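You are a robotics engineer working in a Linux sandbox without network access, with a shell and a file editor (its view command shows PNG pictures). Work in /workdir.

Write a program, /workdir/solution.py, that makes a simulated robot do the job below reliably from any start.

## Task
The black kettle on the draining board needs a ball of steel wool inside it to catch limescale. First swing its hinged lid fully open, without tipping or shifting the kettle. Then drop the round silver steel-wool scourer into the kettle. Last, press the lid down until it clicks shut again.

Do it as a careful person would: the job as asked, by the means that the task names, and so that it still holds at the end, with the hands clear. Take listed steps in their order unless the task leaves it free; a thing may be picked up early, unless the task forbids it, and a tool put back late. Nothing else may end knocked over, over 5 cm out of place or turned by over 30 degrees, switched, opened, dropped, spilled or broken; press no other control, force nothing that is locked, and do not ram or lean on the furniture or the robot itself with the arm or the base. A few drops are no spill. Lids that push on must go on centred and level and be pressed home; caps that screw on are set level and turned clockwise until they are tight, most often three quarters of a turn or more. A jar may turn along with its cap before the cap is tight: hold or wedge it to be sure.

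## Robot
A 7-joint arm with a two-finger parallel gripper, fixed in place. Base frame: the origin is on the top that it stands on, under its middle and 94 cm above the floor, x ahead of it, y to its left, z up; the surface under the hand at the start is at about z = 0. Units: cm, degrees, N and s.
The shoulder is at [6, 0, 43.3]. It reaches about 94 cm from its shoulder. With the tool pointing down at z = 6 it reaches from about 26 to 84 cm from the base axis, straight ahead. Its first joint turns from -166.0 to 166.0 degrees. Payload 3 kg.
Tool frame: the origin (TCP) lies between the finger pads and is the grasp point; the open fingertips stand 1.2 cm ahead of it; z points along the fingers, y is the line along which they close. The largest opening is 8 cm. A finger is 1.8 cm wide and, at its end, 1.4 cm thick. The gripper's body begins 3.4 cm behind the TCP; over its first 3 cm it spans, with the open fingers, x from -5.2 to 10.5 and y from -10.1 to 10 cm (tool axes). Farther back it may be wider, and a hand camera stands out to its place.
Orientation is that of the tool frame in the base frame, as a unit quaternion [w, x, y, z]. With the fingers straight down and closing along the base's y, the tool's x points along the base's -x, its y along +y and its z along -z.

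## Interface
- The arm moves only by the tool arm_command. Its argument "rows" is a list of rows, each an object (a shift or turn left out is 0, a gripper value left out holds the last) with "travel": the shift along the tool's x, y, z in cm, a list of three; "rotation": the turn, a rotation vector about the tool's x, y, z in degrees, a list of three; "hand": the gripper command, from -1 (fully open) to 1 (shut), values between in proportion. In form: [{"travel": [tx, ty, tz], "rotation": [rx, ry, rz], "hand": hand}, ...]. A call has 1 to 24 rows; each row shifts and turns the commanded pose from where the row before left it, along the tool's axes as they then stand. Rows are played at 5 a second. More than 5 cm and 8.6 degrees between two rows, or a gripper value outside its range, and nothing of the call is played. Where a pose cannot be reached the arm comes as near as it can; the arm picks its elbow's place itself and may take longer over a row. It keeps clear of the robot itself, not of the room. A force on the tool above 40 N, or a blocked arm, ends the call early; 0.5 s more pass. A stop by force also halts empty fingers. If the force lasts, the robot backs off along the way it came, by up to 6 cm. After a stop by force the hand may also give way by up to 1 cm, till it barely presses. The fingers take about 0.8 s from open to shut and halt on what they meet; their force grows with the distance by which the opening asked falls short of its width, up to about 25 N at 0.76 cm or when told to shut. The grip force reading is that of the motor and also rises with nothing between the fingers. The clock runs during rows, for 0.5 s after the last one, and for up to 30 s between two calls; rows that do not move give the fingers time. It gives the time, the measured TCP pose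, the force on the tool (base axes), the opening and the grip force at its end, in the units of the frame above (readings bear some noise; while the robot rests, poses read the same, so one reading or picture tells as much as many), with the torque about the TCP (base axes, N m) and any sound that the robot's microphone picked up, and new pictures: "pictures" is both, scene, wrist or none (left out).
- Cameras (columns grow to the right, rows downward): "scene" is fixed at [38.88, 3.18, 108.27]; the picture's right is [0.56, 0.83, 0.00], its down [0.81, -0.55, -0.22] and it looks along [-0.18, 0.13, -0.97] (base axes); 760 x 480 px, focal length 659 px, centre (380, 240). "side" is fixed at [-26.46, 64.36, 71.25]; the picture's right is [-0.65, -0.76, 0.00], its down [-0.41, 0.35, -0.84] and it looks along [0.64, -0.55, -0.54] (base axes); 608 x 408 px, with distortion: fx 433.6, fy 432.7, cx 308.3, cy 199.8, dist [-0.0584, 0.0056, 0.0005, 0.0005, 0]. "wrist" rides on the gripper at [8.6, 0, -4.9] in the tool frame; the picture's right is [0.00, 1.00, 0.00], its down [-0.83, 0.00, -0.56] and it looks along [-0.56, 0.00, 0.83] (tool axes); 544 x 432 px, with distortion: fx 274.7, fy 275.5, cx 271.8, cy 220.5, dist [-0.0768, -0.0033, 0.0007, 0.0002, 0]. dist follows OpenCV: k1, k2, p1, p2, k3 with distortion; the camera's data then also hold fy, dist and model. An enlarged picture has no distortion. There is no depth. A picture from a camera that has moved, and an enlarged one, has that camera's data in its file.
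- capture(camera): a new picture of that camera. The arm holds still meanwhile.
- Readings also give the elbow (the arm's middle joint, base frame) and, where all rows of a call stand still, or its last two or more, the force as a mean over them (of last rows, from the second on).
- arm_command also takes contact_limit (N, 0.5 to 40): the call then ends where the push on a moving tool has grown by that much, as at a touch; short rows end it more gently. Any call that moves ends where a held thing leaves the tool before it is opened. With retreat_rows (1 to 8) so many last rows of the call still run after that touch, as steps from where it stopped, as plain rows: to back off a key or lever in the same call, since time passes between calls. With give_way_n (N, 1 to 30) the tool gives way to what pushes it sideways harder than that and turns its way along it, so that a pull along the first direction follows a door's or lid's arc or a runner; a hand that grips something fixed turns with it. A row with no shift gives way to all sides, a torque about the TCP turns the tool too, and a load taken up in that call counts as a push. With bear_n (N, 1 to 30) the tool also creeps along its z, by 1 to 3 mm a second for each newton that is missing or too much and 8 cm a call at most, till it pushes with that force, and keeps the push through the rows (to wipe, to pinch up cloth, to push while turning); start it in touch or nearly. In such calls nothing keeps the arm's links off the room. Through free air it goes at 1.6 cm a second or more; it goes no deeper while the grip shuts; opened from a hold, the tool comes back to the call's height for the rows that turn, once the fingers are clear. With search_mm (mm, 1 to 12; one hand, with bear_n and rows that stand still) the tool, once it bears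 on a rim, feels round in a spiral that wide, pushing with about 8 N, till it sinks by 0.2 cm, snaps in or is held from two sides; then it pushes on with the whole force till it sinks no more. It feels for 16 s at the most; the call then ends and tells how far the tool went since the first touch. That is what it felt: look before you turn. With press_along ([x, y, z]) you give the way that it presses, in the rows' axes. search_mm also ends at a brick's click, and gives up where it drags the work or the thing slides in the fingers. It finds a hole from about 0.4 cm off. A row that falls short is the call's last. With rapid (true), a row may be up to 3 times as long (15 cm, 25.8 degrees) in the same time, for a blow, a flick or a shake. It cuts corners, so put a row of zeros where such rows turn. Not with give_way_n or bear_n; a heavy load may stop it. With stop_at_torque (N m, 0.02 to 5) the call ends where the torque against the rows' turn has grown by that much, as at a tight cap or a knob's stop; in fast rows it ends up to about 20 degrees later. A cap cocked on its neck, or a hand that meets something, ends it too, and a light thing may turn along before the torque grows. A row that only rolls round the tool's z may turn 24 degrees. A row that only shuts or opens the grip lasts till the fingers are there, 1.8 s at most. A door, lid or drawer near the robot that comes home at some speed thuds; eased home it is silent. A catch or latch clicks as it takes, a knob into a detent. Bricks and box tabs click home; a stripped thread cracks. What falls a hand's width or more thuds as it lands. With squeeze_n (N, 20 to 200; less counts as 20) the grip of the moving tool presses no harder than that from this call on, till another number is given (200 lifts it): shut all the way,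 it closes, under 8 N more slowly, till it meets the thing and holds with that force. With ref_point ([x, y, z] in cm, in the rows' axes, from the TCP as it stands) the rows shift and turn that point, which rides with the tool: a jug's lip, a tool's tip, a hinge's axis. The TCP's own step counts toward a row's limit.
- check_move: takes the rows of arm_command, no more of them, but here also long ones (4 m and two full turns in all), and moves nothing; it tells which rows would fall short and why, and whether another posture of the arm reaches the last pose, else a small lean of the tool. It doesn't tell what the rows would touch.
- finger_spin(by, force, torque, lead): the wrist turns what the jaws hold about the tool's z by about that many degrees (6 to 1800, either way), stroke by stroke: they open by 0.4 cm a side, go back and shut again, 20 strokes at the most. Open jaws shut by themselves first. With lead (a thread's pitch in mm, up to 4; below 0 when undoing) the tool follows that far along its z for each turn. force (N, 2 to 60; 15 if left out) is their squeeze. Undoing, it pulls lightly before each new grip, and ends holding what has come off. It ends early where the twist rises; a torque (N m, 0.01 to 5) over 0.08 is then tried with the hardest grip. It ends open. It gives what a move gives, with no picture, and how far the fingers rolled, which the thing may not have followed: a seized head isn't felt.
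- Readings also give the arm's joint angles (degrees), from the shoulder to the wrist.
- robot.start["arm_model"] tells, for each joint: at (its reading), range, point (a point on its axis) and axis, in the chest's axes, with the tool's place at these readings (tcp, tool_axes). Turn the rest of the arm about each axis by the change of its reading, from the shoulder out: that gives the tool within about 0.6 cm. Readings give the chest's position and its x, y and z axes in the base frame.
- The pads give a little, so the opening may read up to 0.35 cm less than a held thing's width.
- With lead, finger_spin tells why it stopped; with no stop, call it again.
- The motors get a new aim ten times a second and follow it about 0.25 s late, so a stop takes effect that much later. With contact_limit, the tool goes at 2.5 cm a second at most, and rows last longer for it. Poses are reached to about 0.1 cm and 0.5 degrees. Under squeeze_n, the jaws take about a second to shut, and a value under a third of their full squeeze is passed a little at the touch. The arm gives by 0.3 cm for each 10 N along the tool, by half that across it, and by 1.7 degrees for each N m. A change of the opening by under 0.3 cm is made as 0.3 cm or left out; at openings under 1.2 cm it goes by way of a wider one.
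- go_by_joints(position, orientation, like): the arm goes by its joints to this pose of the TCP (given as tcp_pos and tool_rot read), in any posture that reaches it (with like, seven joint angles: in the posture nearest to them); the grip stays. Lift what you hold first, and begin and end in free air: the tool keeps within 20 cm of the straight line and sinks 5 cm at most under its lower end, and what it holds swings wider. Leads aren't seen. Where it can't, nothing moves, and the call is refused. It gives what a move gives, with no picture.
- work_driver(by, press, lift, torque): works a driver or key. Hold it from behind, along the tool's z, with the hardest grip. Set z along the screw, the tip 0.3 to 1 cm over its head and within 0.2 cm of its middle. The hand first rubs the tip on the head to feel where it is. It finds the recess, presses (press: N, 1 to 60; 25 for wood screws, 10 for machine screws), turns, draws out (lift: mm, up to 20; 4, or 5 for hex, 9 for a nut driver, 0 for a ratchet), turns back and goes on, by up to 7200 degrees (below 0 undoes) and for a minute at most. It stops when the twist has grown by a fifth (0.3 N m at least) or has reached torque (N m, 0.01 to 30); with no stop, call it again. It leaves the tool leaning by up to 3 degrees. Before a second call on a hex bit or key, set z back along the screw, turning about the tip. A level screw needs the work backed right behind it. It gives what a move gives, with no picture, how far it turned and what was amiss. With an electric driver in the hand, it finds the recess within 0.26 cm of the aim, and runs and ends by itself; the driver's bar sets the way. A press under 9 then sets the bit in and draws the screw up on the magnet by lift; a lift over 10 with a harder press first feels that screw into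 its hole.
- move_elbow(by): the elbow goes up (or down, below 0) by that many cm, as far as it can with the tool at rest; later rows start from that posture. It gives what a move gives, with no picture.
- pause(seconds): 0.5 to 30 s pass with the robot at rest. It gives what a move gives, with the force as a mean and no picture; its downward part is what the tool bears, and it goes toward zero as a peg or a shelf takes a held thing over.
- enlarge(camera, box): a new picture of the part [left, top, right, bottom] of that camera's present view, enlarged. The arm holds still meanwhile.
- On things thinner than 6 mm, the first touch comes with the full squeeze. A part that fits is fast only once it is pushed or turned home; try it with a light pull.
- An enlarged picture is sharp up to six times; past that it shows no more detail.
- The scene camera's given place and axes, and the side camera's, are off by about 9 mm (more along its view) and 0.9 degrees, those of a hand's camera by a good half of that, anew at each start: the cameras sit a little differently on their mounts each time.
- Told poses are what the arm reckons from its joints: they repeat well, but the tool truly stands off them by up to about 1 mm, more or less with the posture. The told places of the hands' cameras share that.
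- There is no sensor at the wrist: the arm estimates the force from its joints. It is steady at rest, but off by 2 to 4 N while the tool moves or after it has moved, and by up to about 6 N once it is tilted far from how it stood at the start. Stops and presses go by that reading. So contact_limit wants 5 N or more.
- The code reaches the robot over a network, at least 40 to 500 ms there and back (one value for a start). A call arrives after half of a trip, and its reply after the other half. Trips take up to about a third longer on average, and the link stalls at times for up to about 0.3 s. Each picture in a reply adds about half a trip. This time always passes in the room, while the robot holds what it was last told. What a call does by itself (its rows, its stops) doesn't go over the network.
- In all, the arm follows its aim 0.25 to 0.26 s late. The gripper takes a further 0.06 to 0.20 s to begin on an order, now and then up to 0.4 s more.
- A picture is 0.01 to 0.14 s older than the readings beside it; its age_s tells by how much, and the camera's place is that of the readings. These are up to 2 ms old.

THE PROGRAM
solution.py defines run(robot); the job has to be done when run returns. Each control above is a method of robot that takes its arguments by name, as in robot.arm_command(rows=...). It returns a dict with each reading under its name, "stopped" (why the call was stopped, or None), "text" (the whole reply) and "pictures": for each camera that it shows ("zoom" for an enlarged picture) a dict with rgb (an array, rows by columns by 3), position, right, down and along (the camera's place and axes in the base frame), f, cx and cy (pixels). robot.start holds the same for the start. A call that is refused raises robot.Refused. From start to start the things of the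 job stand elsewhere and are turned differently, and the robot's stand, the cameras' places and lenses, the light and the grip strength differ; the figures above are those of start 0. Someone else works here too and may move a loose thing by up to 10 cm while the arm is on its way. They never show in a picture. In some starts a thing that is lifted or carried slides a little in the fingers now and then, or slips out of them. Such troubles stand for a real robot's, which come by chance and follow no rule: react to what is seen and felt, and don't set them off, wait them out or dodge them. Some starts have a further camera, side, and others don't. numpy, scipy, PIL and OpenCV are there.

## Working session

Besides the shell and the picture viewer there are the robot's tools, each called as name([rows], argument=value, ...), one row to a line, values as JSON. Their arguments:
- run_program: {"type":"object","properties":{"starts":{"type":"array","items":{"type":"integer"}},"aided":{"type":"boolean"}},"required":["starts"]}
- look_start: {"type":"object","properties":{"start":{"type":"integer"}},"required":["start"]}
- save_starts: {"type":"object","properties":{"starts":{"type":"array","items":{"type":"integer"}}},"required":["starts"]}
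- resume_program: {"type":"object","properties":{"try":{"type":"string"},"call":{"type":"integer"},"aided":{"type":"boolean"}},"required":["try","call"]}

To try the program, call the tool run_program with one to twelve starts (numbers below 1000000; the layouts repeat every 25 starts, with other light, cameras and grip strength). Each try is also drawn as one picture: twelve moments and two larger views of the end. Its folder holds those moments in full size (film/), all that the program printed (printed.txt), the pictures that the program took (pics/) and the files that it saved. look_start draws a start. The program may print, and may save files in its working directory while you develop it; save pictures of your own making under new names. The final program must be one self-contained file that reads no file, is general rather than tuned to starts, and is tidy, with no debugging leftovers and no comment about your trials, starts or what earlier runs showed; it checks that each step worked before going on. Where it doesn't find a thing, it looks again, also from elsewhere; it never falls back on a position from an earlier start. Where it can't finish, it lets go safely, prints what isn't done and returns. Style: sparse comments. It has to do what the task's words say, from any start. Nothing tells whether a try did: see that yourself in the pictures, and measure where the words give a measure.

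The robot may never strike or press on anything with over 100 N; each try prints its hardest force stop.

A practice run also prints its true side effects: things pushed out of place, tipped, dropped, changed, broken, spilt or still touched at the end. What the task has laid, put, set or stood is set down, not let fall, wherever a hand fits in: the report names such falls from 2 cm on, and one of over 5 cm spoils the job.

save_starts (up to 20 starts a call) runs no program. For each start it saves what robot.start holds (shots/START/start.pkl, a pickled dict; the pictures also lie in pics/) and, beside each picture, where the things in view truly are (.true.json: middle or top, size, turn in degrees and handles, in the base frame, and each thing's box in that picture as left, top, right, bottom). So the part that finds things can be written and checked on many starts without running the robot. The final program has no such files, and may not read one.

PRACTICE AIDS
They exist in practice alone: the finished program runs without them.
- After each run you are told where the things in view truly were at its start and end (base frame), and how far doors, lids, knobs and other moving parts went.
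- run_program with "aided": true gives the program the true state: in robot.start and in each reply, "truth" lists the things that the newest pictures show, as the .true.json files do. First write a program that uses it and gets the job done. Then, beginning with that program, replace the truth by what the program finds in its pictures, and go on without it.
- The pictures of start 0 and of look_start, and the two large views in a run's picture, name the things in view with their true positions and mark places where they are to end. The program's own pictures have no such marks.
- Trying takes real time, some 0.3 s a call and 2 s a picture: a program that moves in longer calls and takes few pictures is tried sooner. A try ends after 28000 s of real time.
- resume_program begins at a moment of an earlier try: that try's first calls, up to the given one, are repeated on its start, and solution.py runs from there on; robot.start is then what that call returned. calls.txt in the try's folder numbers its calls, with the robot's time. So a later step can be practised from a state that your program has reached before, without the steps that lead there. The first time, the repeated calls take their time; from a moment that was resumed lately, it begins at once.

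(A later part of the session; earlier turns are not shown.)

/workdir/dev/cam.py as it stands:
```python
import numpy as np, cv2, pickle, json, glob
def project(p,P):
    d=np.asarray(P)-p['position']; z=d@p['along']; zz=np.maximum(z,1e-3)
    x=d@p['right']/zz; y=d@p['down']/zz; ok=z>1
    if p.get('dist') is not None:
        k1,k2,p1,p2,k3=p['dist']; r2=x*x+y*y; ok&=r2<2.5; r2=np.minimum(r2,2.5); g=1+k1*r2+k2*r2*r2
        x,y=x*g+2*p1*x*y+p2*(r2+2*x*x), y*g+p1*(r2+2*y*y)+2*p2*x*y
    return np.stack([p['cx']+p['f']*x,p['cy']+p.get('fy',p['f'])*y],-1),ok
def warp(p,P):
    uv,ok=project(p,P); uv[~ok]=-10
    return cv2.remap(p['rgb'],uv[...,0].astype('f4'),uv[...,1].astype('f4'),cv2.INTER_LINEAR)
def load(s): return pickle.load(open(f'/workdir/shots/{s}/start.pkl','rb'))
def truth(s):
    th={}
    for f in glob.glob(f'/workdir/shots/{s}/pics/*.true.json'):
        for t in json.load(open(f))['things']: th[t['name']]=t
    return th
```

run_program(starts=[0,3,6,9], aided=true)

```text
start 0: the program ran to its end; ended at 176 s after 89 calls; force stops 0; side effects: none; picture: runs/011_start0/film.png
truly, at the start (base frame, cm): kettle lid middle [36.1, 10.0, 19.9], turned to -0.0 degrees (shut 0.0, open 82.0); steel scourer middle [29.1, 42.3, 1.8], turned 0.0 degrees; kettle middle [34.9, 12.6, 9.8], turned 118.0 degrees; washing-up liquid bottle flip lid middle [41.7, 42.7, 20.6], turned to 176.0 degrees (shut 0.0, open 185.0); washing-up liquid bottle cap middle [43.5, 45.0, 20.3], turned -39.0 degrees; kitchen light switch middle [58.4, -3.1, 34.1], turned to 5.0 degrees (shut -5.0, open 5.0); tap lever middle [82.2, 39.9, 31.0], turned to -0.0 degrees (shut 0.0, open 26.0); washing-up liquid bottle middle [43.5, 45.0, 10.2], turned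 -39.0 degrees
truly, at the end (base frame, cm): kettle lid middle [36.1, 10.1, 19.9], turned to -0.0 degrees (shut 0.0, open 82.0); steel scourer middle [36.7, 10.1, 5.9], turned 126.0 degrees; kettle middle [34.9, 12.6, 9.8], turned 117.0 degrees; kettle switch middle [42.4, 19.1, 2.2], turned to 0.0 degrees (shut 0.0, open 14.0); washing-up liquid bottle flip lid middle [41.7, 42.7, 20.6], turned to 176.0 degrees (shut 0.0, open 185.0); washing-up liquid bottle cap middle [43.5, 45.0, 20.3], turned -39.0 degrees
truly, parts that move: kettle lid turns from 0 (shut) to 82 (open) degrees: -0 at the start, -0 to 82 on the way, -0 at the end; washing-up liquid bottle flip lid turns from 0 (shut) to 185 (open) degrees: 176 at the start, 176 to 176 on the way, 176 at the end; kitchen light switch turns from -5 (shut) to 5 (open) degrees: 5 at the start, 5 to 5 on the way, 5 at the end; tap lever turns from 0 (shut) to 26 (open) degrees: -0 at the start, -0 to -0 on the way, -0 at the end; kettle switch turns from 0 (shut) to 14 (open) degrees: -0 at the start, -0 to -0 on the way, 0 at the end
]
scourer [29.17 42.34  1.8 ] 0.6 0.144 [29.1, 42.3, 1.8]
scourer [29.17 42.31  1.8 ] 0.6 0.136 [29.1, 42.3, 1.8]
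limits [(44, 73.5), (-136, 24.0), (-45, 43.8)]
scourer [29.16 42.34  1.8 ] 0.6 0.14 [29.1, 42.3, 1.8]
bottles [(array([45.2, 45.3,  0. ]), 2.41)] [43.5, 45.0, 10.2]
plan [23.  -0.5  0.2 31.6  0.4  1. ] [ 55.   0.   7. 137.  -2.  42.  40.] 5.4 1.5
scourer [29.13 42.36  1.8 ] 0.6 0.145 [29.1, 42.3, 1.8]
scourer [29.09 42.27  1.8 ] 0.6 0.145 [29.1, 42.3, 1.8]
scourer [29.05 42.28  1.8 ] 0.6 0.139 [29.1, 42.3, 1.8]
grasp 4.88 [29.11 42.2   2.03] [ 59.  44.   0. 131. -10.   4.  47.]
plan [ 10.7 -13.3   2.5  22.5] [  23.  -34.  -14.  159.    5.   60. -119.] 3.5 1.5
in place [-0.05  0.01 -0.51 -1.24] [0.74] err [-0.05 -0.  ] -0.3 lid 82.0
  STOP/HEARD None thud [36.75, 9.1, 22.59] [-0.3, 0.2, 1.0] 8.0
in place [-0.12  0.06 -0.52 -0.61] [0.54] err [0.02 0.04] -0.3 lid 82.0
inside [ 0.1 -0.3  6.5] 0.6 0.177 [36.7, 10.1, 5.9]
== pressing the lid shut 111.6
plan [ -0.8  -1.4 -48.4   1.    0.8] [ 30. -30.  18. 161. -27.  61. -56.] 3.4 1.5
in place [-0.03  0.06 -0.46 -0.16] [0.44] err [-0.01 -0.04] -0.2 lid 82.0
search kettle [array([35.7, 11. ,  0. ])]
limits [(44, 73.5), (-136, 24.0), (-45, 43.8)]
kettle fit [ 36.27   9.78 116.58  80.77] [-0.04 -0.23  0.78  0.04 -0.2  -0.04] [0.69 0.56] err [-0.02 -0.01] -0.4 lid 82.0
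limits [(44, 73.5), (-136, 24.0), (-45, 43.8)]
plan [  0.4  -3.4 -52.7   1.    0.7] [ 13. -36.  33. 162. -11.  57. -70.] 3.5 1.5
in place [0.06 0.03 0.11 0.15] [0.52] err [-0.03 -0.06] -0.3 lid 82.0
knob 2.3 [-0.6 -1.9  0.3] [  6. -24.  40. 166. -18.  43. -60.]
  arc 2.3 [0.8 2.1 0.4] [ 0.03  0.01 -0.05] [  8. -26.  30. 169. -14.  38. -71.]
  arc 2.3 [0.1 1.6 1.6] [-0.02 -0.02 -0.01] [  8. -24.  21. 171. -10.  33. -81.]
  arc 2.3 [-2.5  1.3  1.4] [ 0.03 -0.03  0.02] [ 10. -19.  12. 171.  -4.  28. -93.]
  arc 2.3 [0.2 0.8 2.2] [ 0.02 -0.01  0.12] [  14.  -13.    2.  170.    6.   24. -106.]
plan [124.   -0.2   0. ] [  15.  -26.    0.  169.    1.   37. -109.] 4.5 1.5
in place [ 0.08 -0.06 -0.03  0.  ] [0.86] err [-0.03 -0.1 ] -0.5 lid 2.9
  press [ 0.07795689 -0.07362923  0.58000957] [ 0.6 -1.   2.3]
  press [ 0.08795689 -0.07362923  0.34000957] [ 1.2 -0.4  4. ]
  press [ 0.09795689 -0.08362923  0.28000957] [ 0.9 -3.4 10.4]
  press [ 0.13795689 -0.13362923  0.09000957] [-0.6 -6.5 14. ]
  STOP/HEARD None click [37.0, 8.43, 23.87] [-2.7, -5.7, 18.9] 0.0
  press [ 0.14795689 -0.18362923 -0.02999043] [-2.7 -5.7 18.9]
cpu 21 clock 173.5 pictures 24

start 3: the program ran to its end; ended at 184 s after 113 calls; force stops 0; side effects: none; picture: runs/011_start3/film.png
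truly, at the start (base frame, cm): kettle lid middle [45.4, 4.6, 19.9], turned to -0.0 degrees (shut 0.0, open 82.0); steel scourer middle [26.7, 37.6, 1.8], turned -35.0 degrees; kettle middle [47.8, 3.2, 9.8], turned -29.0 degrees; kitchen light switch middle [58.4, -3.1, 34.1], turned to 5.0 degrees (shut -5.0, open 5.0); washing-up liquid bottle flip lid middle [47.9, 36.6, 20.6], turned to 176.0 degrees (shut 0.0, open 185.0); washing-up liquid bottle cap middle [49.7, 38.8, 20.3], turned -39.0 degrees; washing-up liquid bottle middle [49.7, 38.8, 10.2], turned -39.0 degrees
truly, at the end (base frame, cm): kettle lid middle [45.3, 4.7, 19.9], turned to -0.0 degrees (shut 0.0, open 82.0); steel scourer middle [45.1, 5.5, 5.9], turned -52.0 degrees; kettle middle [47.7, 3.3, 9.8], turned -29.0 degrees; kitchen light switch middle [58.4, -3.1, 34.1], turned to 5.0 degrees (shut -5.0, open 5.0); washing-up liquid bottle flip lid middle [47.9, 36.6, 20.6], turned to 176.0 degrees (shut 0.0, open 185.0); kettle switch middle [45.2, -6.3, 2.2], turned to 0.0 degrees (shut 0.0, open 14.0); washing-up liquid bottle cap middle [49.7, 38.8, 20.3], turned -39.0 degrees; washing-up liquid bottle middle [49.7, 38.8, 10.2], turned -39.0 degrees
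truly, parts that move: kettle lid turns from 0 (shut) to 82 (open) degrees: -0 at the start, -0 to 82 on the way, -0 at the end; kitchen light switch turns from -5 (shut) to 5 (open) degrees: 5 at the start, 5 to 5 on the way, 5 at the end; washing-up liquid bottle flip lid turns from 0 (shut) to 185 (open) degrees: 176 at the start, 176 to 176 on the way, 176 at the end; kettle switch turns from 0 (shut) to 14 (open) degrees: -0 at the start, -0 to -0 on the way, 0 at the end; tap lever turns from 0 (shut) to 26 (open) degrees: -0 at the start, -0 to -0 on the way, -0 at the end; tap temperature swivel turns from -45 (shut) to 45 (open) degrees: 0 at the start, 0 to 0 on the way, 0 at the end
9] [0.46] err [-0.04 -0.03] -0.1 lid 81.7
inside [-0.2  0.7  6.5] 0.6 0.152 [45.1, 5.5, 5.9]
== pressing the lid shut 99.2
plan [ -0.6   5.9 -83.7   0.1   0.4] [-24. -12.  26. 143.   5.  46.  27.] 2.2 1.5
in place [ 0.11  0.01 -0.65  0.11] [0.4] err [ 0.01 -0.03] -0.3 lid 81.7
search kettle [array([44.5,  4.8,  0. ]), array([65.8, 54.8,  0. ])]
limits [(45, 68.4), (-135, 24.0), (-45, 44.9)]
kettle fit [ 45.08   4.82 330.86  82.27] [ 0.42 -0.12  0.57 -0.1   0.03 -0.18] [0.67 0.57] err [-0.05  0.  ] -0.1 lid 81.7
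limits [(45, 68.4), (-135, 24.0), (-45, 44.9)]
plan [  0.1  -1.1 -84.1   0.9   0.1] [-33. -13.  34. 143.   8.  46.  25.] 2.2 1.5
in place [ 0.04 -0.03 -0.32 -0.19] [0.41] err [-0.   -0.04] -0.5 lid 81.7
search kettle [array([45.8,  6. ,  0. ]), array([65.8, 54.8,  0. ])]
limits [(45, 68.4), (-135, 24.0), (-45, 44.9)]
kettle fit [ 45.08   4.79 330.93  82.08] [ 0.42 -0.12  0.57 -0.1   0.03 -0.18] [0.62 0.66] err [-0.04 -0.02] -0.1 lid 81.7
limits [(45, 68.4), (-135, 24.0), (-45, 44.9)]
plan [ -0.1  -5.3 -84.2   0.9   0.3] [ 15. -11. -13. 143.  -5.  45.  35.] 2.2 1.5
in place [ 0.04 -0.03 -0.16  0.12] [0.41] err [ 0.01 -0.04] -0.2 lid 81.7
search kettle [array([45.8,  6. ,  0. ]), array([65.8, 54.8,  0. ])]
limits [(45, 68.4), (-135, 24.0), (-45, 44.9)]
kettle fit [ 45.08   4.8  330.88  80.68] [ 0.42 -0.12  0.57 -0.1   0.03 -0.18] [0.67 0.64] err [-0.04 -0.02] -0.1 lid 81.7
limits [(45, 68.4), (-135, 24.0), (-45, 44.9)]
plan [ -0.1  -0.1 -83.5   0.1   0.5] [-10. -11.  12. 143.   2.  46.  30.] 2.4 1.5
in place [ 0.04  0.    0.03 -0.37] [0.51] err [-0.01  0.01] -0.1 lid 81.7
knob 2.27 [ 0.7 -0.8 -0.3] [-13.  -2.  15. 147.  -1.  34.  32.]
  arc 2.27 [ 0.5 -4.2 -0.7] [ 0.02  0.02 -0.05] [-12.  -5.  16. 150.   0.  33.  33.]
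  arc 2.27 [ 1.4 -4.7 -1.4] [ 0.01  0.04 -0.08] [-10.  -6.  16. 154.   3.  32.  32.]
  arc 2.27 [ 2.3 -1.7 -1.3] [ 0.1  -0.03  0.13] [-10.  -6.  17. 157.   3.  28.  34.]
  arc 2.27 [ 4.3 -1.5  0. ] [-0.08  0.03 -0.04] [ -9.  -4.  18. 159.   2.  24.  36.]
plan [-26.5  -0.1   0.3] [ -5. -14.  14. 158.   5.  36.  31.] 4.5 1.5
in place [-0.1   0.06  0.51  0.  ] [0.91] err [-0.03  0.  ] 0.4 lid 2.8
  press [ 0.04219267 -0.04759565  0.55001842] [ 1.3 -2.1 -0.4]
  press [ 0.04219267 -0.02759565  0.32001842] [-0.5 -1.3  1.4]
  press [ 0.00219267 -0.00759565  0.16001842] [-1.9 -0.9  4.9]
  STOP/HEARD None click [43.87, 5.45, 23.84] [-2.2, -0.9, 7.7] 0.0
  press [-0.07780733  0.01240435 -0.05998158] [-2.2 -0.9  7.7]
cpu 28 clock 181.8 pictures 36

start 6: the program ran to its end; ended at 177 s after 101 calls; force stops 0; side effects: none; picture: runs/011_start6/film.png
truly, at the start (base frame, cm): kettle lid middle [38.7, -1.8, 19.9], turned to -0.0 degrees (shut 0.0, open 82.0); steel scourer middle [22.3, 27.3, 1.8], turned -26.0 degrees; kettle middle [41.0, -3.4, 9.8], turned -34.0 degrees; kitchen light switch middle [31.4, 30.1, 34.1], turned to 5.0 degrees (shut -5.0, open 5.0)
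truly, at the end (base frame, cm): kettle lid middle [38.6, -1.7, 19.9], turned to -0.0 degrees (shut 0.0, open 82.0); steel scourer middle [36.7, -1.9, 5.9], turned 146.0 degrees; kettle middle [40.9, -3.3, 9.8], turned -34.0 degrees; kitchen light switch middle [31.4, 30.1, 34.1], turned to 5.0 degrees (shut -5.0, open 5.0); kettle switch middle [37.5, -12.7, 2.2], turned to 0.0 degrees (shut 0.0, open 14.0)
truly, parts that move: kettle lid turns from 0 (shut) to 82 (open) degrees: -0 at the start, -0 to 82 on the way, -0 at the end; kitchen light switch turns from -5 (shut) to 5 (open) degrees: 5 at the start, 5 to 5 on the way, 5 at the end; kettle switch turns from 0 (shut) to 14 (open) degrees: -0 at the start, -0 to -0 on the way, 0 at the end; washing-up liquid bottle flip lid turns from 0 (shut) to 185 (open) degrees: 176 at the start, 176 to 176 on the way, 176 at the end; tap spout turns from -75 (shut) to 75 (open) degrees: -27.8 at the start, -27.8 to -27.8 on the way, -27.8 at the end
 27.3, 1.8]
limits [(45, 44.6), (135, 26.4), (-45, 51.4)]
scourer [22.39 27.33  1.8 ] 0.6 0.096 [22.3, 27.3, 1.8]
bottles [(array([ 2.4, 31.3,  0. ]), 0.49)] [0.5, 32.5, 10.2]
plan [77.  -3.   4.6 31.2 -6.7  4.8] [ 89. -30. -16. 167. -20.  40.  13.] 1.6 1.5
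scourer [22.32 27.33  1.8 ] 0.6 0.102 [22.3, 27.3, 1.8]
scourer [22.35 27.35  1.8 ] 0.6 0.123 [22.3, 27.3, 1.8]
scourer [20.8 24.8  1.8] -0.23 0.006 [19.8, 20.5, 1.8]
search scourer [array([19.5, 21. ,  0. ])]
scourer [19.95 20.44  1.8 ] 0.59 0.098 [19.8, 20.5, 1.8]
scourer [19.64 20.25  1.8 ] 0.6 0.122 [19.8, 20.5, 1.8]
limits [(45, 44.6), (135, 24.0), (-45, 51.4)]
scourer [19.8  20.33  1.8 ] 0.58 0.101 [19.8, 20.5, 1.8]
bottles [(array([-1.2, 33.3,  0. ]), 0.48)] [0.5, 32.5, 10.2]
plan [-180.   -11.7   -8.3   30.5   -6.4    6.2] [  89.  -31.  -23.  166.   -4.   55. -108.] 2.2 1.5
scourer [19.47 20.38  1.8 ] 0.41 0.127 [19.8, 20.5, 1.8]
scourer [19.62 20.21  1.8 ] 0.59 0.16 [19.8, 20.5, 1.8]
scourer [19.84 20.25  1.8 ] 0.54 0.164 [19.8, 20.5, 1.8]
grasp 4.6 [19.78 20.15  2.48] [  71.   38.   -1.  153.   82.    9. -194.]
plan [ 0.3 -1.  -5.2 24. ] [ -5. -39.   6. 164.  -1.  57.  33.] 3.5 1.5
in place [ 0.05  0.01 -0.55 -2.07] [0.62] err [-0.08 -0.01] 0.1 lid 82.0
in place [ 0.1  -0.09 -0.57  0.48] [0.52] err [ 0.02 -0.07] 0.1 lid 81.9
inside [-1.1 -1.1  6.5] 0.6 0.154 [36.8, -1.9, 5.9]
== pressing the lid shut 140.8
plan [ -0.2   2.9 -67.1   0.4   0.8] [ 30. -15. -41. 142.  -4.  64.  27.] 2.7 1.5
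in place [ 0.09 -0.05 -0.3  -1.25] [0.54] err [-0.02 -0.01] 0.3 lid 81.9
knob 2.29 [-2.  -0.1  0.6] [ 28.  -6. -39. 148.   2.  51.  22.]
  arc 2.29 [-1.7 -2.6  0.3] [ 0.02  0.03 -0.06] [ 27. -12. -36. 154.  -3.  48.  28.]
  arc 2.27 [2.5 0.7 0.6] [ 0.03 -0.03 -0.05] [ 25. -16. -34. 160.  -8.  42.  33.]
  arc 2.27 [0.1 0.5 0.4] [0.04 0.03 0.08] [ 24. -18. -32. 165. -10.  36.  36.]
  arc 2.27 [-1.2  1.5  0.1] [-0.05  0.05  0.04] [ 23. -15. -30. 170. -13.  27.  39.]
plan [-54.7   1.1   0.5] [  5. -27.  -8. 169.  -5.  39.  56.] 4.5 1.5
in place [-0.14  0.09  0.05  0.  ] [0.74] err [0.02 0.1 ] 0.7 lid 2.9
  press [-0.02560959 -0.0346476   0.63026559] [-0.6  0.4  0.4]
  press [-0.03560959 -0.0446476   0.35026559] [-1.2  1.3  1. ]
  press [-0.02560959 -0.0446476   0.26026559] [-3.6  0.5  7.2]
  press [-0.05560959 -0.0046476   0.09026559] [-6.3  1.1 10.8]
  STOP/HEARD None click [37.25, -0.92, 23.86] [-10.2, 4.5, 16.0] 0.0
  press [-0.06560959  0.0153524  -0.03973441] [-10.2   4.5  16. ]
cpu 23 clock 174.3 pictures 26

start 9: the program ran to its end; ended at 218 s after 130 calls; force stops 0; side effects: none; picture: runs/011_start9/film.png
truly, at the start (base frame, cm): kettle lid middle [3.0, -31.3, 19.9], turned to -0.0 degrees (shut 0.0, open 82.0); steel scourer middle [27.8, -29.1, 1.8], turned 1.0 degrees; kettle middle [1.6, -33.7, 9.8], turned -118.0 degrees
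truly, at the end (base frame, cm): kettle lid middle [3.3, -31.3, 19.9], turned to -0.0 degrees (shut 0.0, open 82.0); steel scourer middle [2.3, -29.4, 5.9], turned -77.0 degrees; kettle middle [1.9, -33.7, 9.8], turned -120.0 degrees; kitchen light switch middle [30.1, -31.4, 34.1], turned to 5.0 degrees (shut -5.0, open 5.0); kettle switch middle [-7.7, -30.9, 2.2], turned to 0.0 degrees (shut 0.0, open 14.0); washing-up liquid bottle flip lid middle [29.9, -1.9, 20.6], turned to 176.0 degrees (shut 0.0, open 185.0); washing-up liquid bottle cap middle [31.7, 0.3, 20.3], turned -39.0 degrees
truly, parts that move: kettle lid turns from 0 (shut) to 82 (open) degrees: -0 at the start, -0 to 82 on the way, -0 at the end; kitchen light switch turns from -5 (shut) to 5 (open) degrees: 5 at the start, 5 to 5 on the way, 5 at the end; kettle switch turns from 0 (shut) to 14 (open) degrees: -0 at the start, -0 to -0 on the way, 0 at the end; washing-up liquid bottle flip lid turns from 0 (shut) to 185 (open) degrees: 176 at the start, 176 to 176 on the way, 176 at the end; tap temperature swivel turns from -45 (shut) to 45 (open) degrees: 0 at the start, 0 to 0 on the way, 0 at the end; tap lever turns from 0 (shut) to 26 (open) degrees: -0 at the start, -0 to -0 on the way, -0 at the end
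mits [(45, 24.0), (-135, 61.2), (-45, 44.7)]
kettle fit [  3.29 -31.13 240.16  83.18] [-0.01 -0.25  0.71  0.33  0.2   0.42] [0.52 0.66] err [-0.05  0.01] 0.2 lid 82.0
kettle fit [  3.3  -31.13 240.15  83.16] [-0.01 -0.25  0.71  0.33  0.2   0.42] [0.52 0.66] err [-0.05  0.01] 0.2 lid 82.0
kettle fit [  3.31 -31.14 240.1    0.  ] [-0.01 -0.25  0.71  0.33  0.2   0.42] [0.35 0.61] err [-0.05  0.02] 0.1 lid 82.0
kettle fit [  3.3  -31.14 240.02  82.73] [-0.01 -0.25  0.71  0.33  0.2   0.42] [0.66 0.6 ] err [-0.04  0.01] 0.0 lid 82.0
limits [(45, 24.0), (-135, 61.2), (-45, 44.7)]
plan [ -1.7  -5.3 -15.5  24.5] [-73. -41. -13. 164. -26.  65.  53.] 3.5 1.5
in place [ 0.    0.07 -0.05 -2.07] [0.74] err [-0.1  -0.03] -0.0 lid 82.0
  STOP/HEARD None thud [3.58, -30.57, 24.41] [-0.5, 1.1, 0.3] 8.0
in place [ 0.03 -0.05 -0.34  0.32] [0.5] err [-0.02  0.03] -0.3 lid 82.0
inside [-1.1 -1.7  6.5] 0.6 0.205 [2.3, -29.4, 5.9]
== pressing the lid shut 160.1
plan [  0.7  10.4 -53.9   1.    0.3] [-56.  -9. -47. 136.   3.  77.  17.] 3.4 1.5
in place [ 0.04 -0.03 -0.39  0.23] [0.4] err [-0.04  0.02] -0.4 lid 82.0
search kettle [array([  3.3, -30.3,   0. ]), array([ -1.7, -35.3,   0. ])]
limits [(45, 24.0), (-135, 61.2), (-45, 44.7)]
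kettle fit [  3.36 -31.12 239.86  80.97] [-0.01 -0.25  0.71  0.33  0.2   0.42] [0.55 0.67] err [-0.09  0.03] -0.1 lid 82.0
limits [(45, 24.0), (-135, 61.2), (-45, 44.7)]
plan [ -0.4   4.1 -56.4   0.7   0.7] [-65.  -8. -37. 136.   3.  75.  18.] 3.2 1.5
in place [-0.01 -0.07 -0.24  0.01] [0.56] err [-0.03  0.04] -0.4 lid 82.0
knob 2.28 [0.2 0.5 0.3] [-64.  -0. -38. 142.   8.  63.  13.]
  arc 2.27 [-1.2 -1.8 -2.3] [-0.01  0.01 -0.07] [-65.  -9. -37. 150.   2.  56.  19.]
  arc 2.27 [-0.7 -1.7  0.7] [ 0.01 -0.12  0.12] [-66. -15. -34. 157.  -4.  49.  24.]
  arc 2.27 [ 2.7 -0.7  1.3] [0.04 0.06 0.13] [-68. -18. -32. 165.  -9.  41.  30.]
  arc 2.27 [3.1 2.7 2.1] [ 0.03  0.12 -0.05] [-69. -17. -30. 171. -13.  29.  34.]
plan [-115.4    4.1    0.5] [-80. -29. -17. 169. -11.  43.  29.] 4.5 1.5
in place [ 0.11  0.24 -0.45  0.  ] [0.82] err [-0.08 -0.11] -0.6 lid 2.9
  press [0.01420656 0.00127576 0.51319156] [-1.6  0.1  0.6]
  press [ 0.03420656 -0.00872424  0.32319156] [-0.7  1.2  3.4]
  press [0.04420656 0.01127576 0.28319156] [-0.6  3.3  9.2]
  press [0.03420656 0.03127576 0.20319156] [ 0.1  6.9 17.3]
  STOP/HEARD None click [4.08, -29.96, 23.89] [1.5, 9.4, 21.1] 0.0
  press [ 0.09420656  0.12127576 -0.00680844] [ 1.5  9.4 21.1]
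cpu 34 clock 215.1 pictures 44
```

```bash
cd /workdir; ls; ls runs; wc -l src/*.py; cat dev/mk.py; cat dev/devkit.py; cat dev/lib.py
```

```text
dev
pics
runs
shots
solution.py
src
start0
tab.py
003_start2
004_start2
005_start2
006_start22
006_start9
007_start22
008_start22
008_start6
008_start9
009_start25
009_start28
009_start32
009_start35
009_start38
009_start41
009_start42
009_start43
009_start44
009_start49
010_start11
011_start0
011_start3
011_start6
011_start9
   72 src/a_geom.py
   68 src/b_arm.py
   95 src/c_view.py
   54 src/d_wall.py
  167 src/e_kettle.py
   91 src/f_find.py
  232 src/h_plan.py
   85 src/i_robot.py
   93 src/j_moves.py
  195 src/k_sight.py
  195 src/l_job.py
 1347 total
import sys,glob,re
src=''.join(open(f).read().rstrip('\n')+'\n\n' for f in sorted(glob.glob('/workdir/src/[a-x]_*.py'))).rstrip()+'\n'
if sys.argv[1:]==['final']:
    src=''.join(l for l in src.splitlines(True) if '# DEV' not in l)
else:
    src+=open('/workdir/dev/devkit.py').read()+''.join(open(f).read() for f in sys.argv[1:])
open('/workdir/solution.py','w').write(src)

import pickle, time
class Dev:
    T={}; shots=[]
    def things(s,r):
        t=r.get('truth') or []
        if isinstance(t,dict): t=t.get('things',t)
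        s.T.update({x['name']:x for x in t})
    def begin(s,robot): s.things(robot.start); s.robot=robot
    def shot(s,arm,cam,r):
        s.things(r); k=arm.planner.room.kettle
        s.shots.append(dict(tag='',cam=cam,pic=r['pictures'][cam],reading={k:v for k,v in arm.reading.items() if k not in('pictures','truth')},truth=dict(s.T),mount=arm.mount,load=arm.load,kettle=None if k is None else k.state))
    def truth(s,n): return s.T.get(n,{}).get('centre')
    def kettle_error(s,k):
        if 'kettle lid' not in s.T or 'kettle' not in s.T: return ''
        h=heading(float(s.T['kettle']['yaw'])); return f"err {((k.place(HINGE)-s.T['kettle lid']['pivot'])@k.axes)[:2].round(2)} {wrap(k.yaw-s.T['kettle']['yaw']):.1f} lid {s.T['kettle lid']['now']}"
    def end(s,job):
        print('cpu',round(time.process_time()),'clock',job.arm.reading['clock'],'pictures',len(s.shots))
        pickle.dump(dict(start=dict(s.robot.start),shots=s.shots),open('shots.pkl','wb'))
DEV=Dev()
import sys,glob; sys.path.insert(0,'/workdir/dev')
from cam import load,truth,pickle; from mont import mont
for f in sorted(glob.glob('/workdir/src/[a-x]_*.py')): exec(compile(open(f).read(),f,'exec'))
STARTS=[s for s in range(25) if s!=12]
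WALL={**{s:(-45,45) for s in (0,2,3,4,5,7,11,14,18,10,15,24,9)},6:(45,45),**{s:(0,45) for s in (1,8,13,16,19)},**{s:(0,40) for s in (17,20,23)},21:(-90,45),22:(-90,45)}
def start_views(s,cams=('scene','wrist','side')):
    d=load(s); K=Kinematics(d); c,r=K.body(np.array([d['joint angles']]),8)
    return [View(d['pictures'][k],(c[0],r) if k!='wrist' else (c[0][:8],r[:8]),k=='wrist') for k in cams]
RUNS=sorted(glob.glob('/workdir/runs/00[89]_*/shots.pkl'))
def load_run(f):
    d=pickle.load(open(f,'rb')); s=int(f.split('start')[1].split('/')[0]); K=Kinematics(d['start']); out=[]
    def mk(cam,pic,rd,tag):
        c,r=K.body(np.array([rd['joint angles']]),rd['gripper_width']); n=8 if cam=='wrist' else len(r)
        v=View(pic,(c[0,:n],r[:n]),cam=='wrist'); v.tag=tag; v.cam=cam; v.reading=rd; return v
    out=[mk(k,p,d['start'],'start') for k,p in d['start']['pictures'].items()]
    out+=[mk(x['cam'],x['pic'],x['reading'],x['tag']) for x in d['shots']]
    T=dict(truth(s%25)); T.update(d['shots'][-1]['truth'])
    return s,out,T,K
def true_kettle(T):
    L=T['kettle lid']; c=np.array(L['centre']); v=(np.array(L['pivot'])-c)+(np.array(T['kettle']['handles'][0])-np.array(L['handles'][0]))
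    c=c-0.3*unit(v*[1,1,0]); return Kettle(c[0],c[1],float(bearing(v)))
```

```bash
cd /workdir; cat src/a_*.py src/b_*.py src/c_*.py src/d_*.py
```

```text
"""Open the kettle's lid, drop the scourer in and press the lid shut.

Lengths are in cm and angles in degrees, in the robot's base frame.
"""
import copy
import itertools

import cv2
import numpy as np
from scipy.ndimage import median_filter
from scipy.spatial.transform import Rotation

UP = np.array([0.0, 0.0, 1.0])


class Failure(Exception):
    pass


def unit(v):
    return v / np.maximum(np.linalg.norm(v, axis=-1, keepdims=True), 1e-9)


def heading(angle):
    a = np.radians(angle)
    return np.stack([np.cos(a), np.sin(a), 0 * a], -1)


def bearing(v):
    return np.degrees(np.arctan2(v[..., 1], v[..., 0]))


def wrap(angle):
    return (angle + 180) % 360 - 180


def turn(vector):
    """Rotation matrices of rotation vectors."""
    vector = np.array(vector, float)
    matrices = Rotation.from_rotvec(vector.reshape(-1, 3), degrees=True).as_matrix()
    return matrices.reshape(vector.shape[:-1] + (3, 3))


def turn_of(matrix):
    vectors = Rotation.from_matrix(matrix.reshape(-1, 3, 3)).as_rotvec(degrees=True)
    return vectors.reshape(matrix.shape[:-2] + (3,))


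def tool_axes(yaw, lean=(0, 0, 0)):
    """Fingers down, the camera looking towards `yaw`, then leant by a level rotation vector."""
    return turn(lean) @ turn(np.multiply.outer(yaw, UP)) @ np.diag([-1.0, 1.0, -1.0])


def yaw_and_lean(axes):
    back = -axes[..., 2]
    lean = unit(np.cross(UP, back)) * np.degrees(np.arccos(np.clip(back[..., 2:], -1, 1)))
    return bearing(-(turn(-lean) @ axes)[..., 0]), lean


def pose_of(reading):
    axes = Rotation.from_quat(np.roll(reading["tool_rot"], -1)).as_matrix()
    return np.array(reading["tcp_pos"], float), axes


def balls(start, end, radius, count):
    return np.c_[np.linspace(start, end, count), np.full(count, radius)]


def grid(centre, half, cell):
    steps = np.arange(-half, half + cell / 2, cell)
    return np.stack(np.meshgrid(steps, steps, [0.0]), -1)[:, :, 0] + np.multiply(centre, [1, 1, 0])


# ---------------------------------------------------------------- the arm's shape and reach

CAMERA_AT = np.array([8.6, 0.0, -4.9])
CAMERA_RIGHT = np.array([0.0, 1.0, 0.0])
CAMERA_ALONG = unit(np.array([-0.56, 0.0, 0.83]))
HAND = np.vstack(
    [balls([x, -9.1, z], [x, 9.1, z], 1.2, 10) for x in (-2.1, 2.1) for z in (-4.6, -6.9, -9.2)]
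    + [balls([3, 0, -10], [8, 0, -7], 1.1, 4), balls([9.4, -0.5, -6.1], [9.4, 0.5, -6.1], 2.2, 2),
       balls([0, -5.5, -12.5], [0, 5.5, -12.5], 3.3, 2), balls([0, 0, -12], [0, 0, -25], 5.0, 5)])
FINGERS = 8


def hand_balls(positions, axes, opening):
    """Centres and radii of balls that cover the fingers and then the hand, for an array of poses."""
    finger = [(0.7, 0.4), (0.8, -0.7), (1.4, -1.8), (1.7, -2.9)]
    own = np.vstack([[[0, side * (opening / 2 + y), z, 1.0] for side in (-1, 1) for y, z in finger], HAND])
    return positions[:, None] + own[:, :3] @ axes.transpose(0, 2, 1), own[:, 3]


class Kinematics:
    def __init__(self, start):
        model, origin = start["arm_model"], np.array(start["chest position"], float)
        self.zero = np.array(model["at"], float)
        self.low, self.high = np.array(model["range"], float).T
        self.points = np.array(model["point"]) + origin
        self.axes = unit(np.array(model["axis"], float))
        self.tcp, self.tool = pose_of(start)
        self.shoulder = self.points[0]

    def forward(self, joints):
        """Tool pose and each joint's point and axis, for an array of postures."""
        steps = turn((joints - self.zero)[:, :, None] * self.axes)
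        rot, shift = np.tile(np.eye(3), (len(joints), 1, 1)), np.zeros((len(joints), 3))
        points, axes = [], []
        for k in range(7):
            points.append(rot @ self.points[k] + shift)
            axes.append(rot @ self.axes[k])
            rot = rot @ steps[:, k]
            shift = points[-1] - rot @ self.points[k]
        return rot @ self.tcp + shift, rot @ self.tool, np.stack(points, 1), np.stack(axes, 1)

    def solve(self, joints, position, tool, rounds, held=()):
        """Nearest postures that reach the poses without moving the `held` joints."""
        for _ in range(rounds):
            at, rot, points, axes = self.forward(joints)
            error = np.c_[(position - at) / 30, np.radians(turn_of(tool @ rot.transpose(0, 2, 1)))]
            jac = np.concatenate([np.cross(axes, at[:, None] - points) / 30, axes], 2)
            jac[:, list(held)] = 0
            gram = jac.transpose(0, 2, 1) @ jac + 1e-3 * np.eye(6)
            step = np.degrees(jac @ np.linalg.solve(gram, error[:, :, None]))[:, :, 0]
            joints = joints + np.clip(step, -25, 25)
        return joints

    def body(self, joints, opening):
        """Centres and radii of balls that cover the fingers, the hand and the arm, in that order."""
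        at, rot, points, axes = self.forward(joints)
        hand, radii = hand_balls(at, rot, opening)
        elbow, wrist, along, across = points[:, 3], points[:, 4], axes[:, 4], axes[:, 5]
        links = [(wrist, 5.5), (wrist + 4 * across, 5.2), (wrist + 8 * across, 5.0),
                 (wrist + 8 * across - 7 * along, 4.0), (wrist + 7 * across - 14 * along, 4.0),
                 (wrist + 3 * across - 21 * along, 5.5), (wrist - 27 * along, 6.0),
                 (wrist - 34 * along, 6.0), (elbow + 5 * axes[:, 3], 6.5), (elbow - 5 * axes[:, 3], 6.5),
                 (points[:, 2] - 4 * axes[:, 2], 6.5), (points[:, 2] - 13 * axes[:, 2], 6.5),
                 (points[:, 2] - 22 * axes[:, 2], 6.5),
                 (points[:, 1] + 6 * axes[:, 1], 7.0), (points[:, 1] - 6 * axes[:, 1], 7.0)]
        return np.concatenate([hand, np.stack([c for c, _ in links], 1)], 1), np.r_[radii, [r for _, r in links]]


# ---------------------------------------------------------------- pictures

class View:
    """A picture without distortion, with its camera and a mask of what the robot doesn't hide."""

    def __init__(self, picture, robot_balls=None, on_hand=False):
        self.on_hand = on_hand
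        u, _, vt = np.linalg.svd(np.array([picture[k] for k in ("right", "down", "along")], float))
        self.told = np.array(picture["position"], float), u @ vt
        self.position, self.axes = self.told
        self.f = picture["f"]
        self.lens = np.array([[self.f, 0, picture["cx"]], [0, picture.get("fy", self.f), picture["cy"]], [0, 0, 1]])
        self.rgb = np.ascontiguousarray(picture["rgb"], np.uint8)
        self.mask = np.ones(self.rgb.shape[:2], np.float32)
        if picture.get("dist") is not None:
            self.rgb = cv2.undistort(self.rgb, self.lens, np.array(picture["dist"], float))
            self.mask = cv2.undistort(self.mask, self.lens, np.array(picture["dist"], float))
        self.mask[[0, 1, -2, -1]] = self.mask[:, [0, 1, -2, -1]] = 0
        self.grey = cv2.cvtColor(self.rgb, cv2.COLOR_RGB2GRAY)
        self.smooth = blur(self.grey.astype(np.float32), 0.7)
        self.log = np.log(blur(self.grey.astype(np.float32), 1.0) + 12)
        self.texture = np.sqrt(np.maximum(cv2.cornerMinEigenVal(np.log(self.smooth + 12), 7), 0))
        if robot_balls is not None:
            self.hide(*robot_balls)

    def remount(self, mount):
        """Corrects a hand camera by a shift and a turn in its own axes."""
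        if self.on_hand:
            self.position, self.axes = self.told[0] + mount[:3] @ self.told[1], turn(mount[3:]) @ self.told[1]
        return self

    def project(self, points):
        local = (points - self.position) @ self.axes.T
        pixels = (local / np.maximum(local[..., 2:], 1e-3)) @ self.lens.T
        return np.where(local[..., 2:] > 1, np.clip(pixels[..., :2], -1e4, 1e4), -1e4)

    def rays(self, pixels):
        return unit(np.c_[pixels, np.ones(len(pixels))] @ np.linalg.inv(self.lens).T @ self.axes)

    def hide(self, centres, radii):
        depths = (centres - self.position) @ self.axes[2]
        for pixel, radius, depth in zip(self.project(centres), radii, depths):
            if depth > radius + 2:
                cv2.circle(self.mask, tuple(int(v) for v in pixel), int(1.25 * self.f * radius / depth + 3), 0, -1)

    def without(self, centres, radii):
        view = copy.copy(self)
        view.mask = self.mask.copy()
        view.hide(centres, radii)
        return view

    def warp(self, image, origin, step_u, step_v, size):
        """The image on the grid origin + u * step_u + v * step_v."""
        plane = self.lens @ self.axes @ np.c_[step_u, step_v, origin - self.position]
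        out = cv2.warpPerspective(image, plane, size, flags=cv2.INTER_LINEAR | cv2.WARP_INVERSE_MAP)
        depth = plane[2, 0] * np.arange(size[0]) + plane[2, 1] * np.arange(size[1])[:, None] + plane[2, 2]
        out[depth < 3] = 0
        return out


def sample(image, pixels):
    flat = pixels.reshape(-1, 2).astype(np.float32)
    padded = np.resize(flat, (-(-len(flat) // 1024), 1024, 2))
    values = cv2.remap(image, padded, None, cv2.INTER_LINEAR)
    return values.ravel()[:len(flat)].reshape(pixels.shape[:-1])


def blur(image, sigma):
    return cv2.GaussianBlur(image, (0, 0), sigma)


def contrast(view, points, normals, step):
    """How much brighter it is outside an outline than inside, from 0 to 1, and where that can be seen."""
    inner, outer = view.project(points - step * normals), view.project(points + step * normals)
    seen = (sample(view.mask, inner) > 0.9) & (sample(view.mask, outer) > 0.9)
    return np.clip((sample(view.log, outer) - sample(view.log, inner)) / 0.6, 0, 1) * seen, seen


def edges_near(view, points, normals, reach):
    """Finds the dark-to-bright edge within `reach` pixels of each outline point."""
    pixels = view.project(points)
    outward = unit(view.project(points + 0.1 * normals) - pixels)
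    offsets = np.arange(-reach - 1, reach + 1.1, 0.5)
    line = pixels[:, None] + offsets[:, None] * outward[:, None]
    profile = sample(view.smooth, line)
    slope = np.gradient(profile, axis=1)
    rise = slope / (np.minimum.accumulate(profile[:, ::-1], axis=1)[:, ::-1] + 25)
    k = 2 + np.argmax((rise * np.exp(-0.5 * (offsets / reach) ** 2))[:, 2:-2], axis=1)
    row = np.arange(len(k))
    weights = np.maximum(slope[row[:, None], k[:, None] + np.arange(-2, 3)], 1e-6) ** 2
    offset = offsets[k] + weights @ np.arange(-1, 1.1, 0.5) / weights.sum(1)
    seen = sample(view.mask, line).min(1) > 0.9
    return pixels + offset[:, None] * outward, outward, seen & (rise[row, k] > 0.035), seen


# ---------------------------------------------------------------- walls

def room_yaw(views):
    """The direction, modulo 90 degrees, that most level lines in the pictures take."""
    angles, weights = [], []
    for view in views:
        lines = cv2.createLineSegmentDetector().detect(view.grey)[0]
        if lines is None:
            continue
        a, b = lines[:, 0, :2], lines[:, 0, 2:]
        normals = unit(np.cross(view.rays(a), view.rays(b)))
        length = np.linalg.norm(a - b, axis=1)
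        good = (length > 25) & (abs(normals[:, 2]) > 0.08) & (sample(view.mask, (a + b) / 2) > 0.5)
        angles += list(bearing(normals[good]))
        weights += list((length * np.linalg.norm(normals[:, :2], axis=1))[good])
    trials = np.arange(0, 90, 0.25)
    off = (np.array(angles) - trials[:, None] + 45) % 90 - 45
    return trials[np.argmax(np.exp(-(off / 1.5) ** 2) @ np.array(weights))]


def wall_agreement(views, images, normal, distance):
    """How well the dark lines of the views coincide on an upright plane."""
    along, cell = np.cross(UP, normal), 0.5
    grid = (normal * distance - 90 * along + 4 * UP, cell * along, cell * UP, (360, 130))
    seen = []
    for view, image in zip(views, images):
        if view.position @ normal < distance - 5:
            mask = view.warp(view.mask, *grid) > 0.99
            if mask.sum() > 1000:
                lines = blur(view.warp(image, *grid), 1.0)
                seen.append(((lines - blur(lines, 5))[::2, ::2] * mask[::2, ::2], mask[::2, ::2]))
    total = 0.0
    for (a, in_a), (b, in_b) in itertools.combinations(seen, 2):
        both = in_a & in_b
        if both.sum() > 200:
            a, b = a[both], b[both]
            total += a @ b / np.sqrt((a @ a) * (b @ b) + 1e-6) * np.sqrt(both.sum())
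    return total


def dark_lines(view):
    ridge = cv2.morphologyEx(view.log, cv2.MORPH_BLACKHAT, np.ones((9, 9), np.uint8))
    return np.clip(ridge - 0.02, 0, 0.08) * (view.mask > 0.99)


def find_wall(views, normal, nearest):
    """The likeliest distance of a wall beyond `nearest`, and how clearly it shows."""
    lines, distances = [dark_lines(view) for view in views], np.arange(-6.0, 50) + nearest
    agreement = np.array([wall_agreement(views, lines, normal, d) for d in distances])
    relief = agreement - median_filter(agreement, 15, mode="nearest")
    k = 5 + np.argmax(relief[5:-1])
    weights = np.maximum(relief[k - 1:k + 2], 1e-6) ** 2
    return weights @ distances[k - 1:k + 2] / weights.sum(), relief[k]
```

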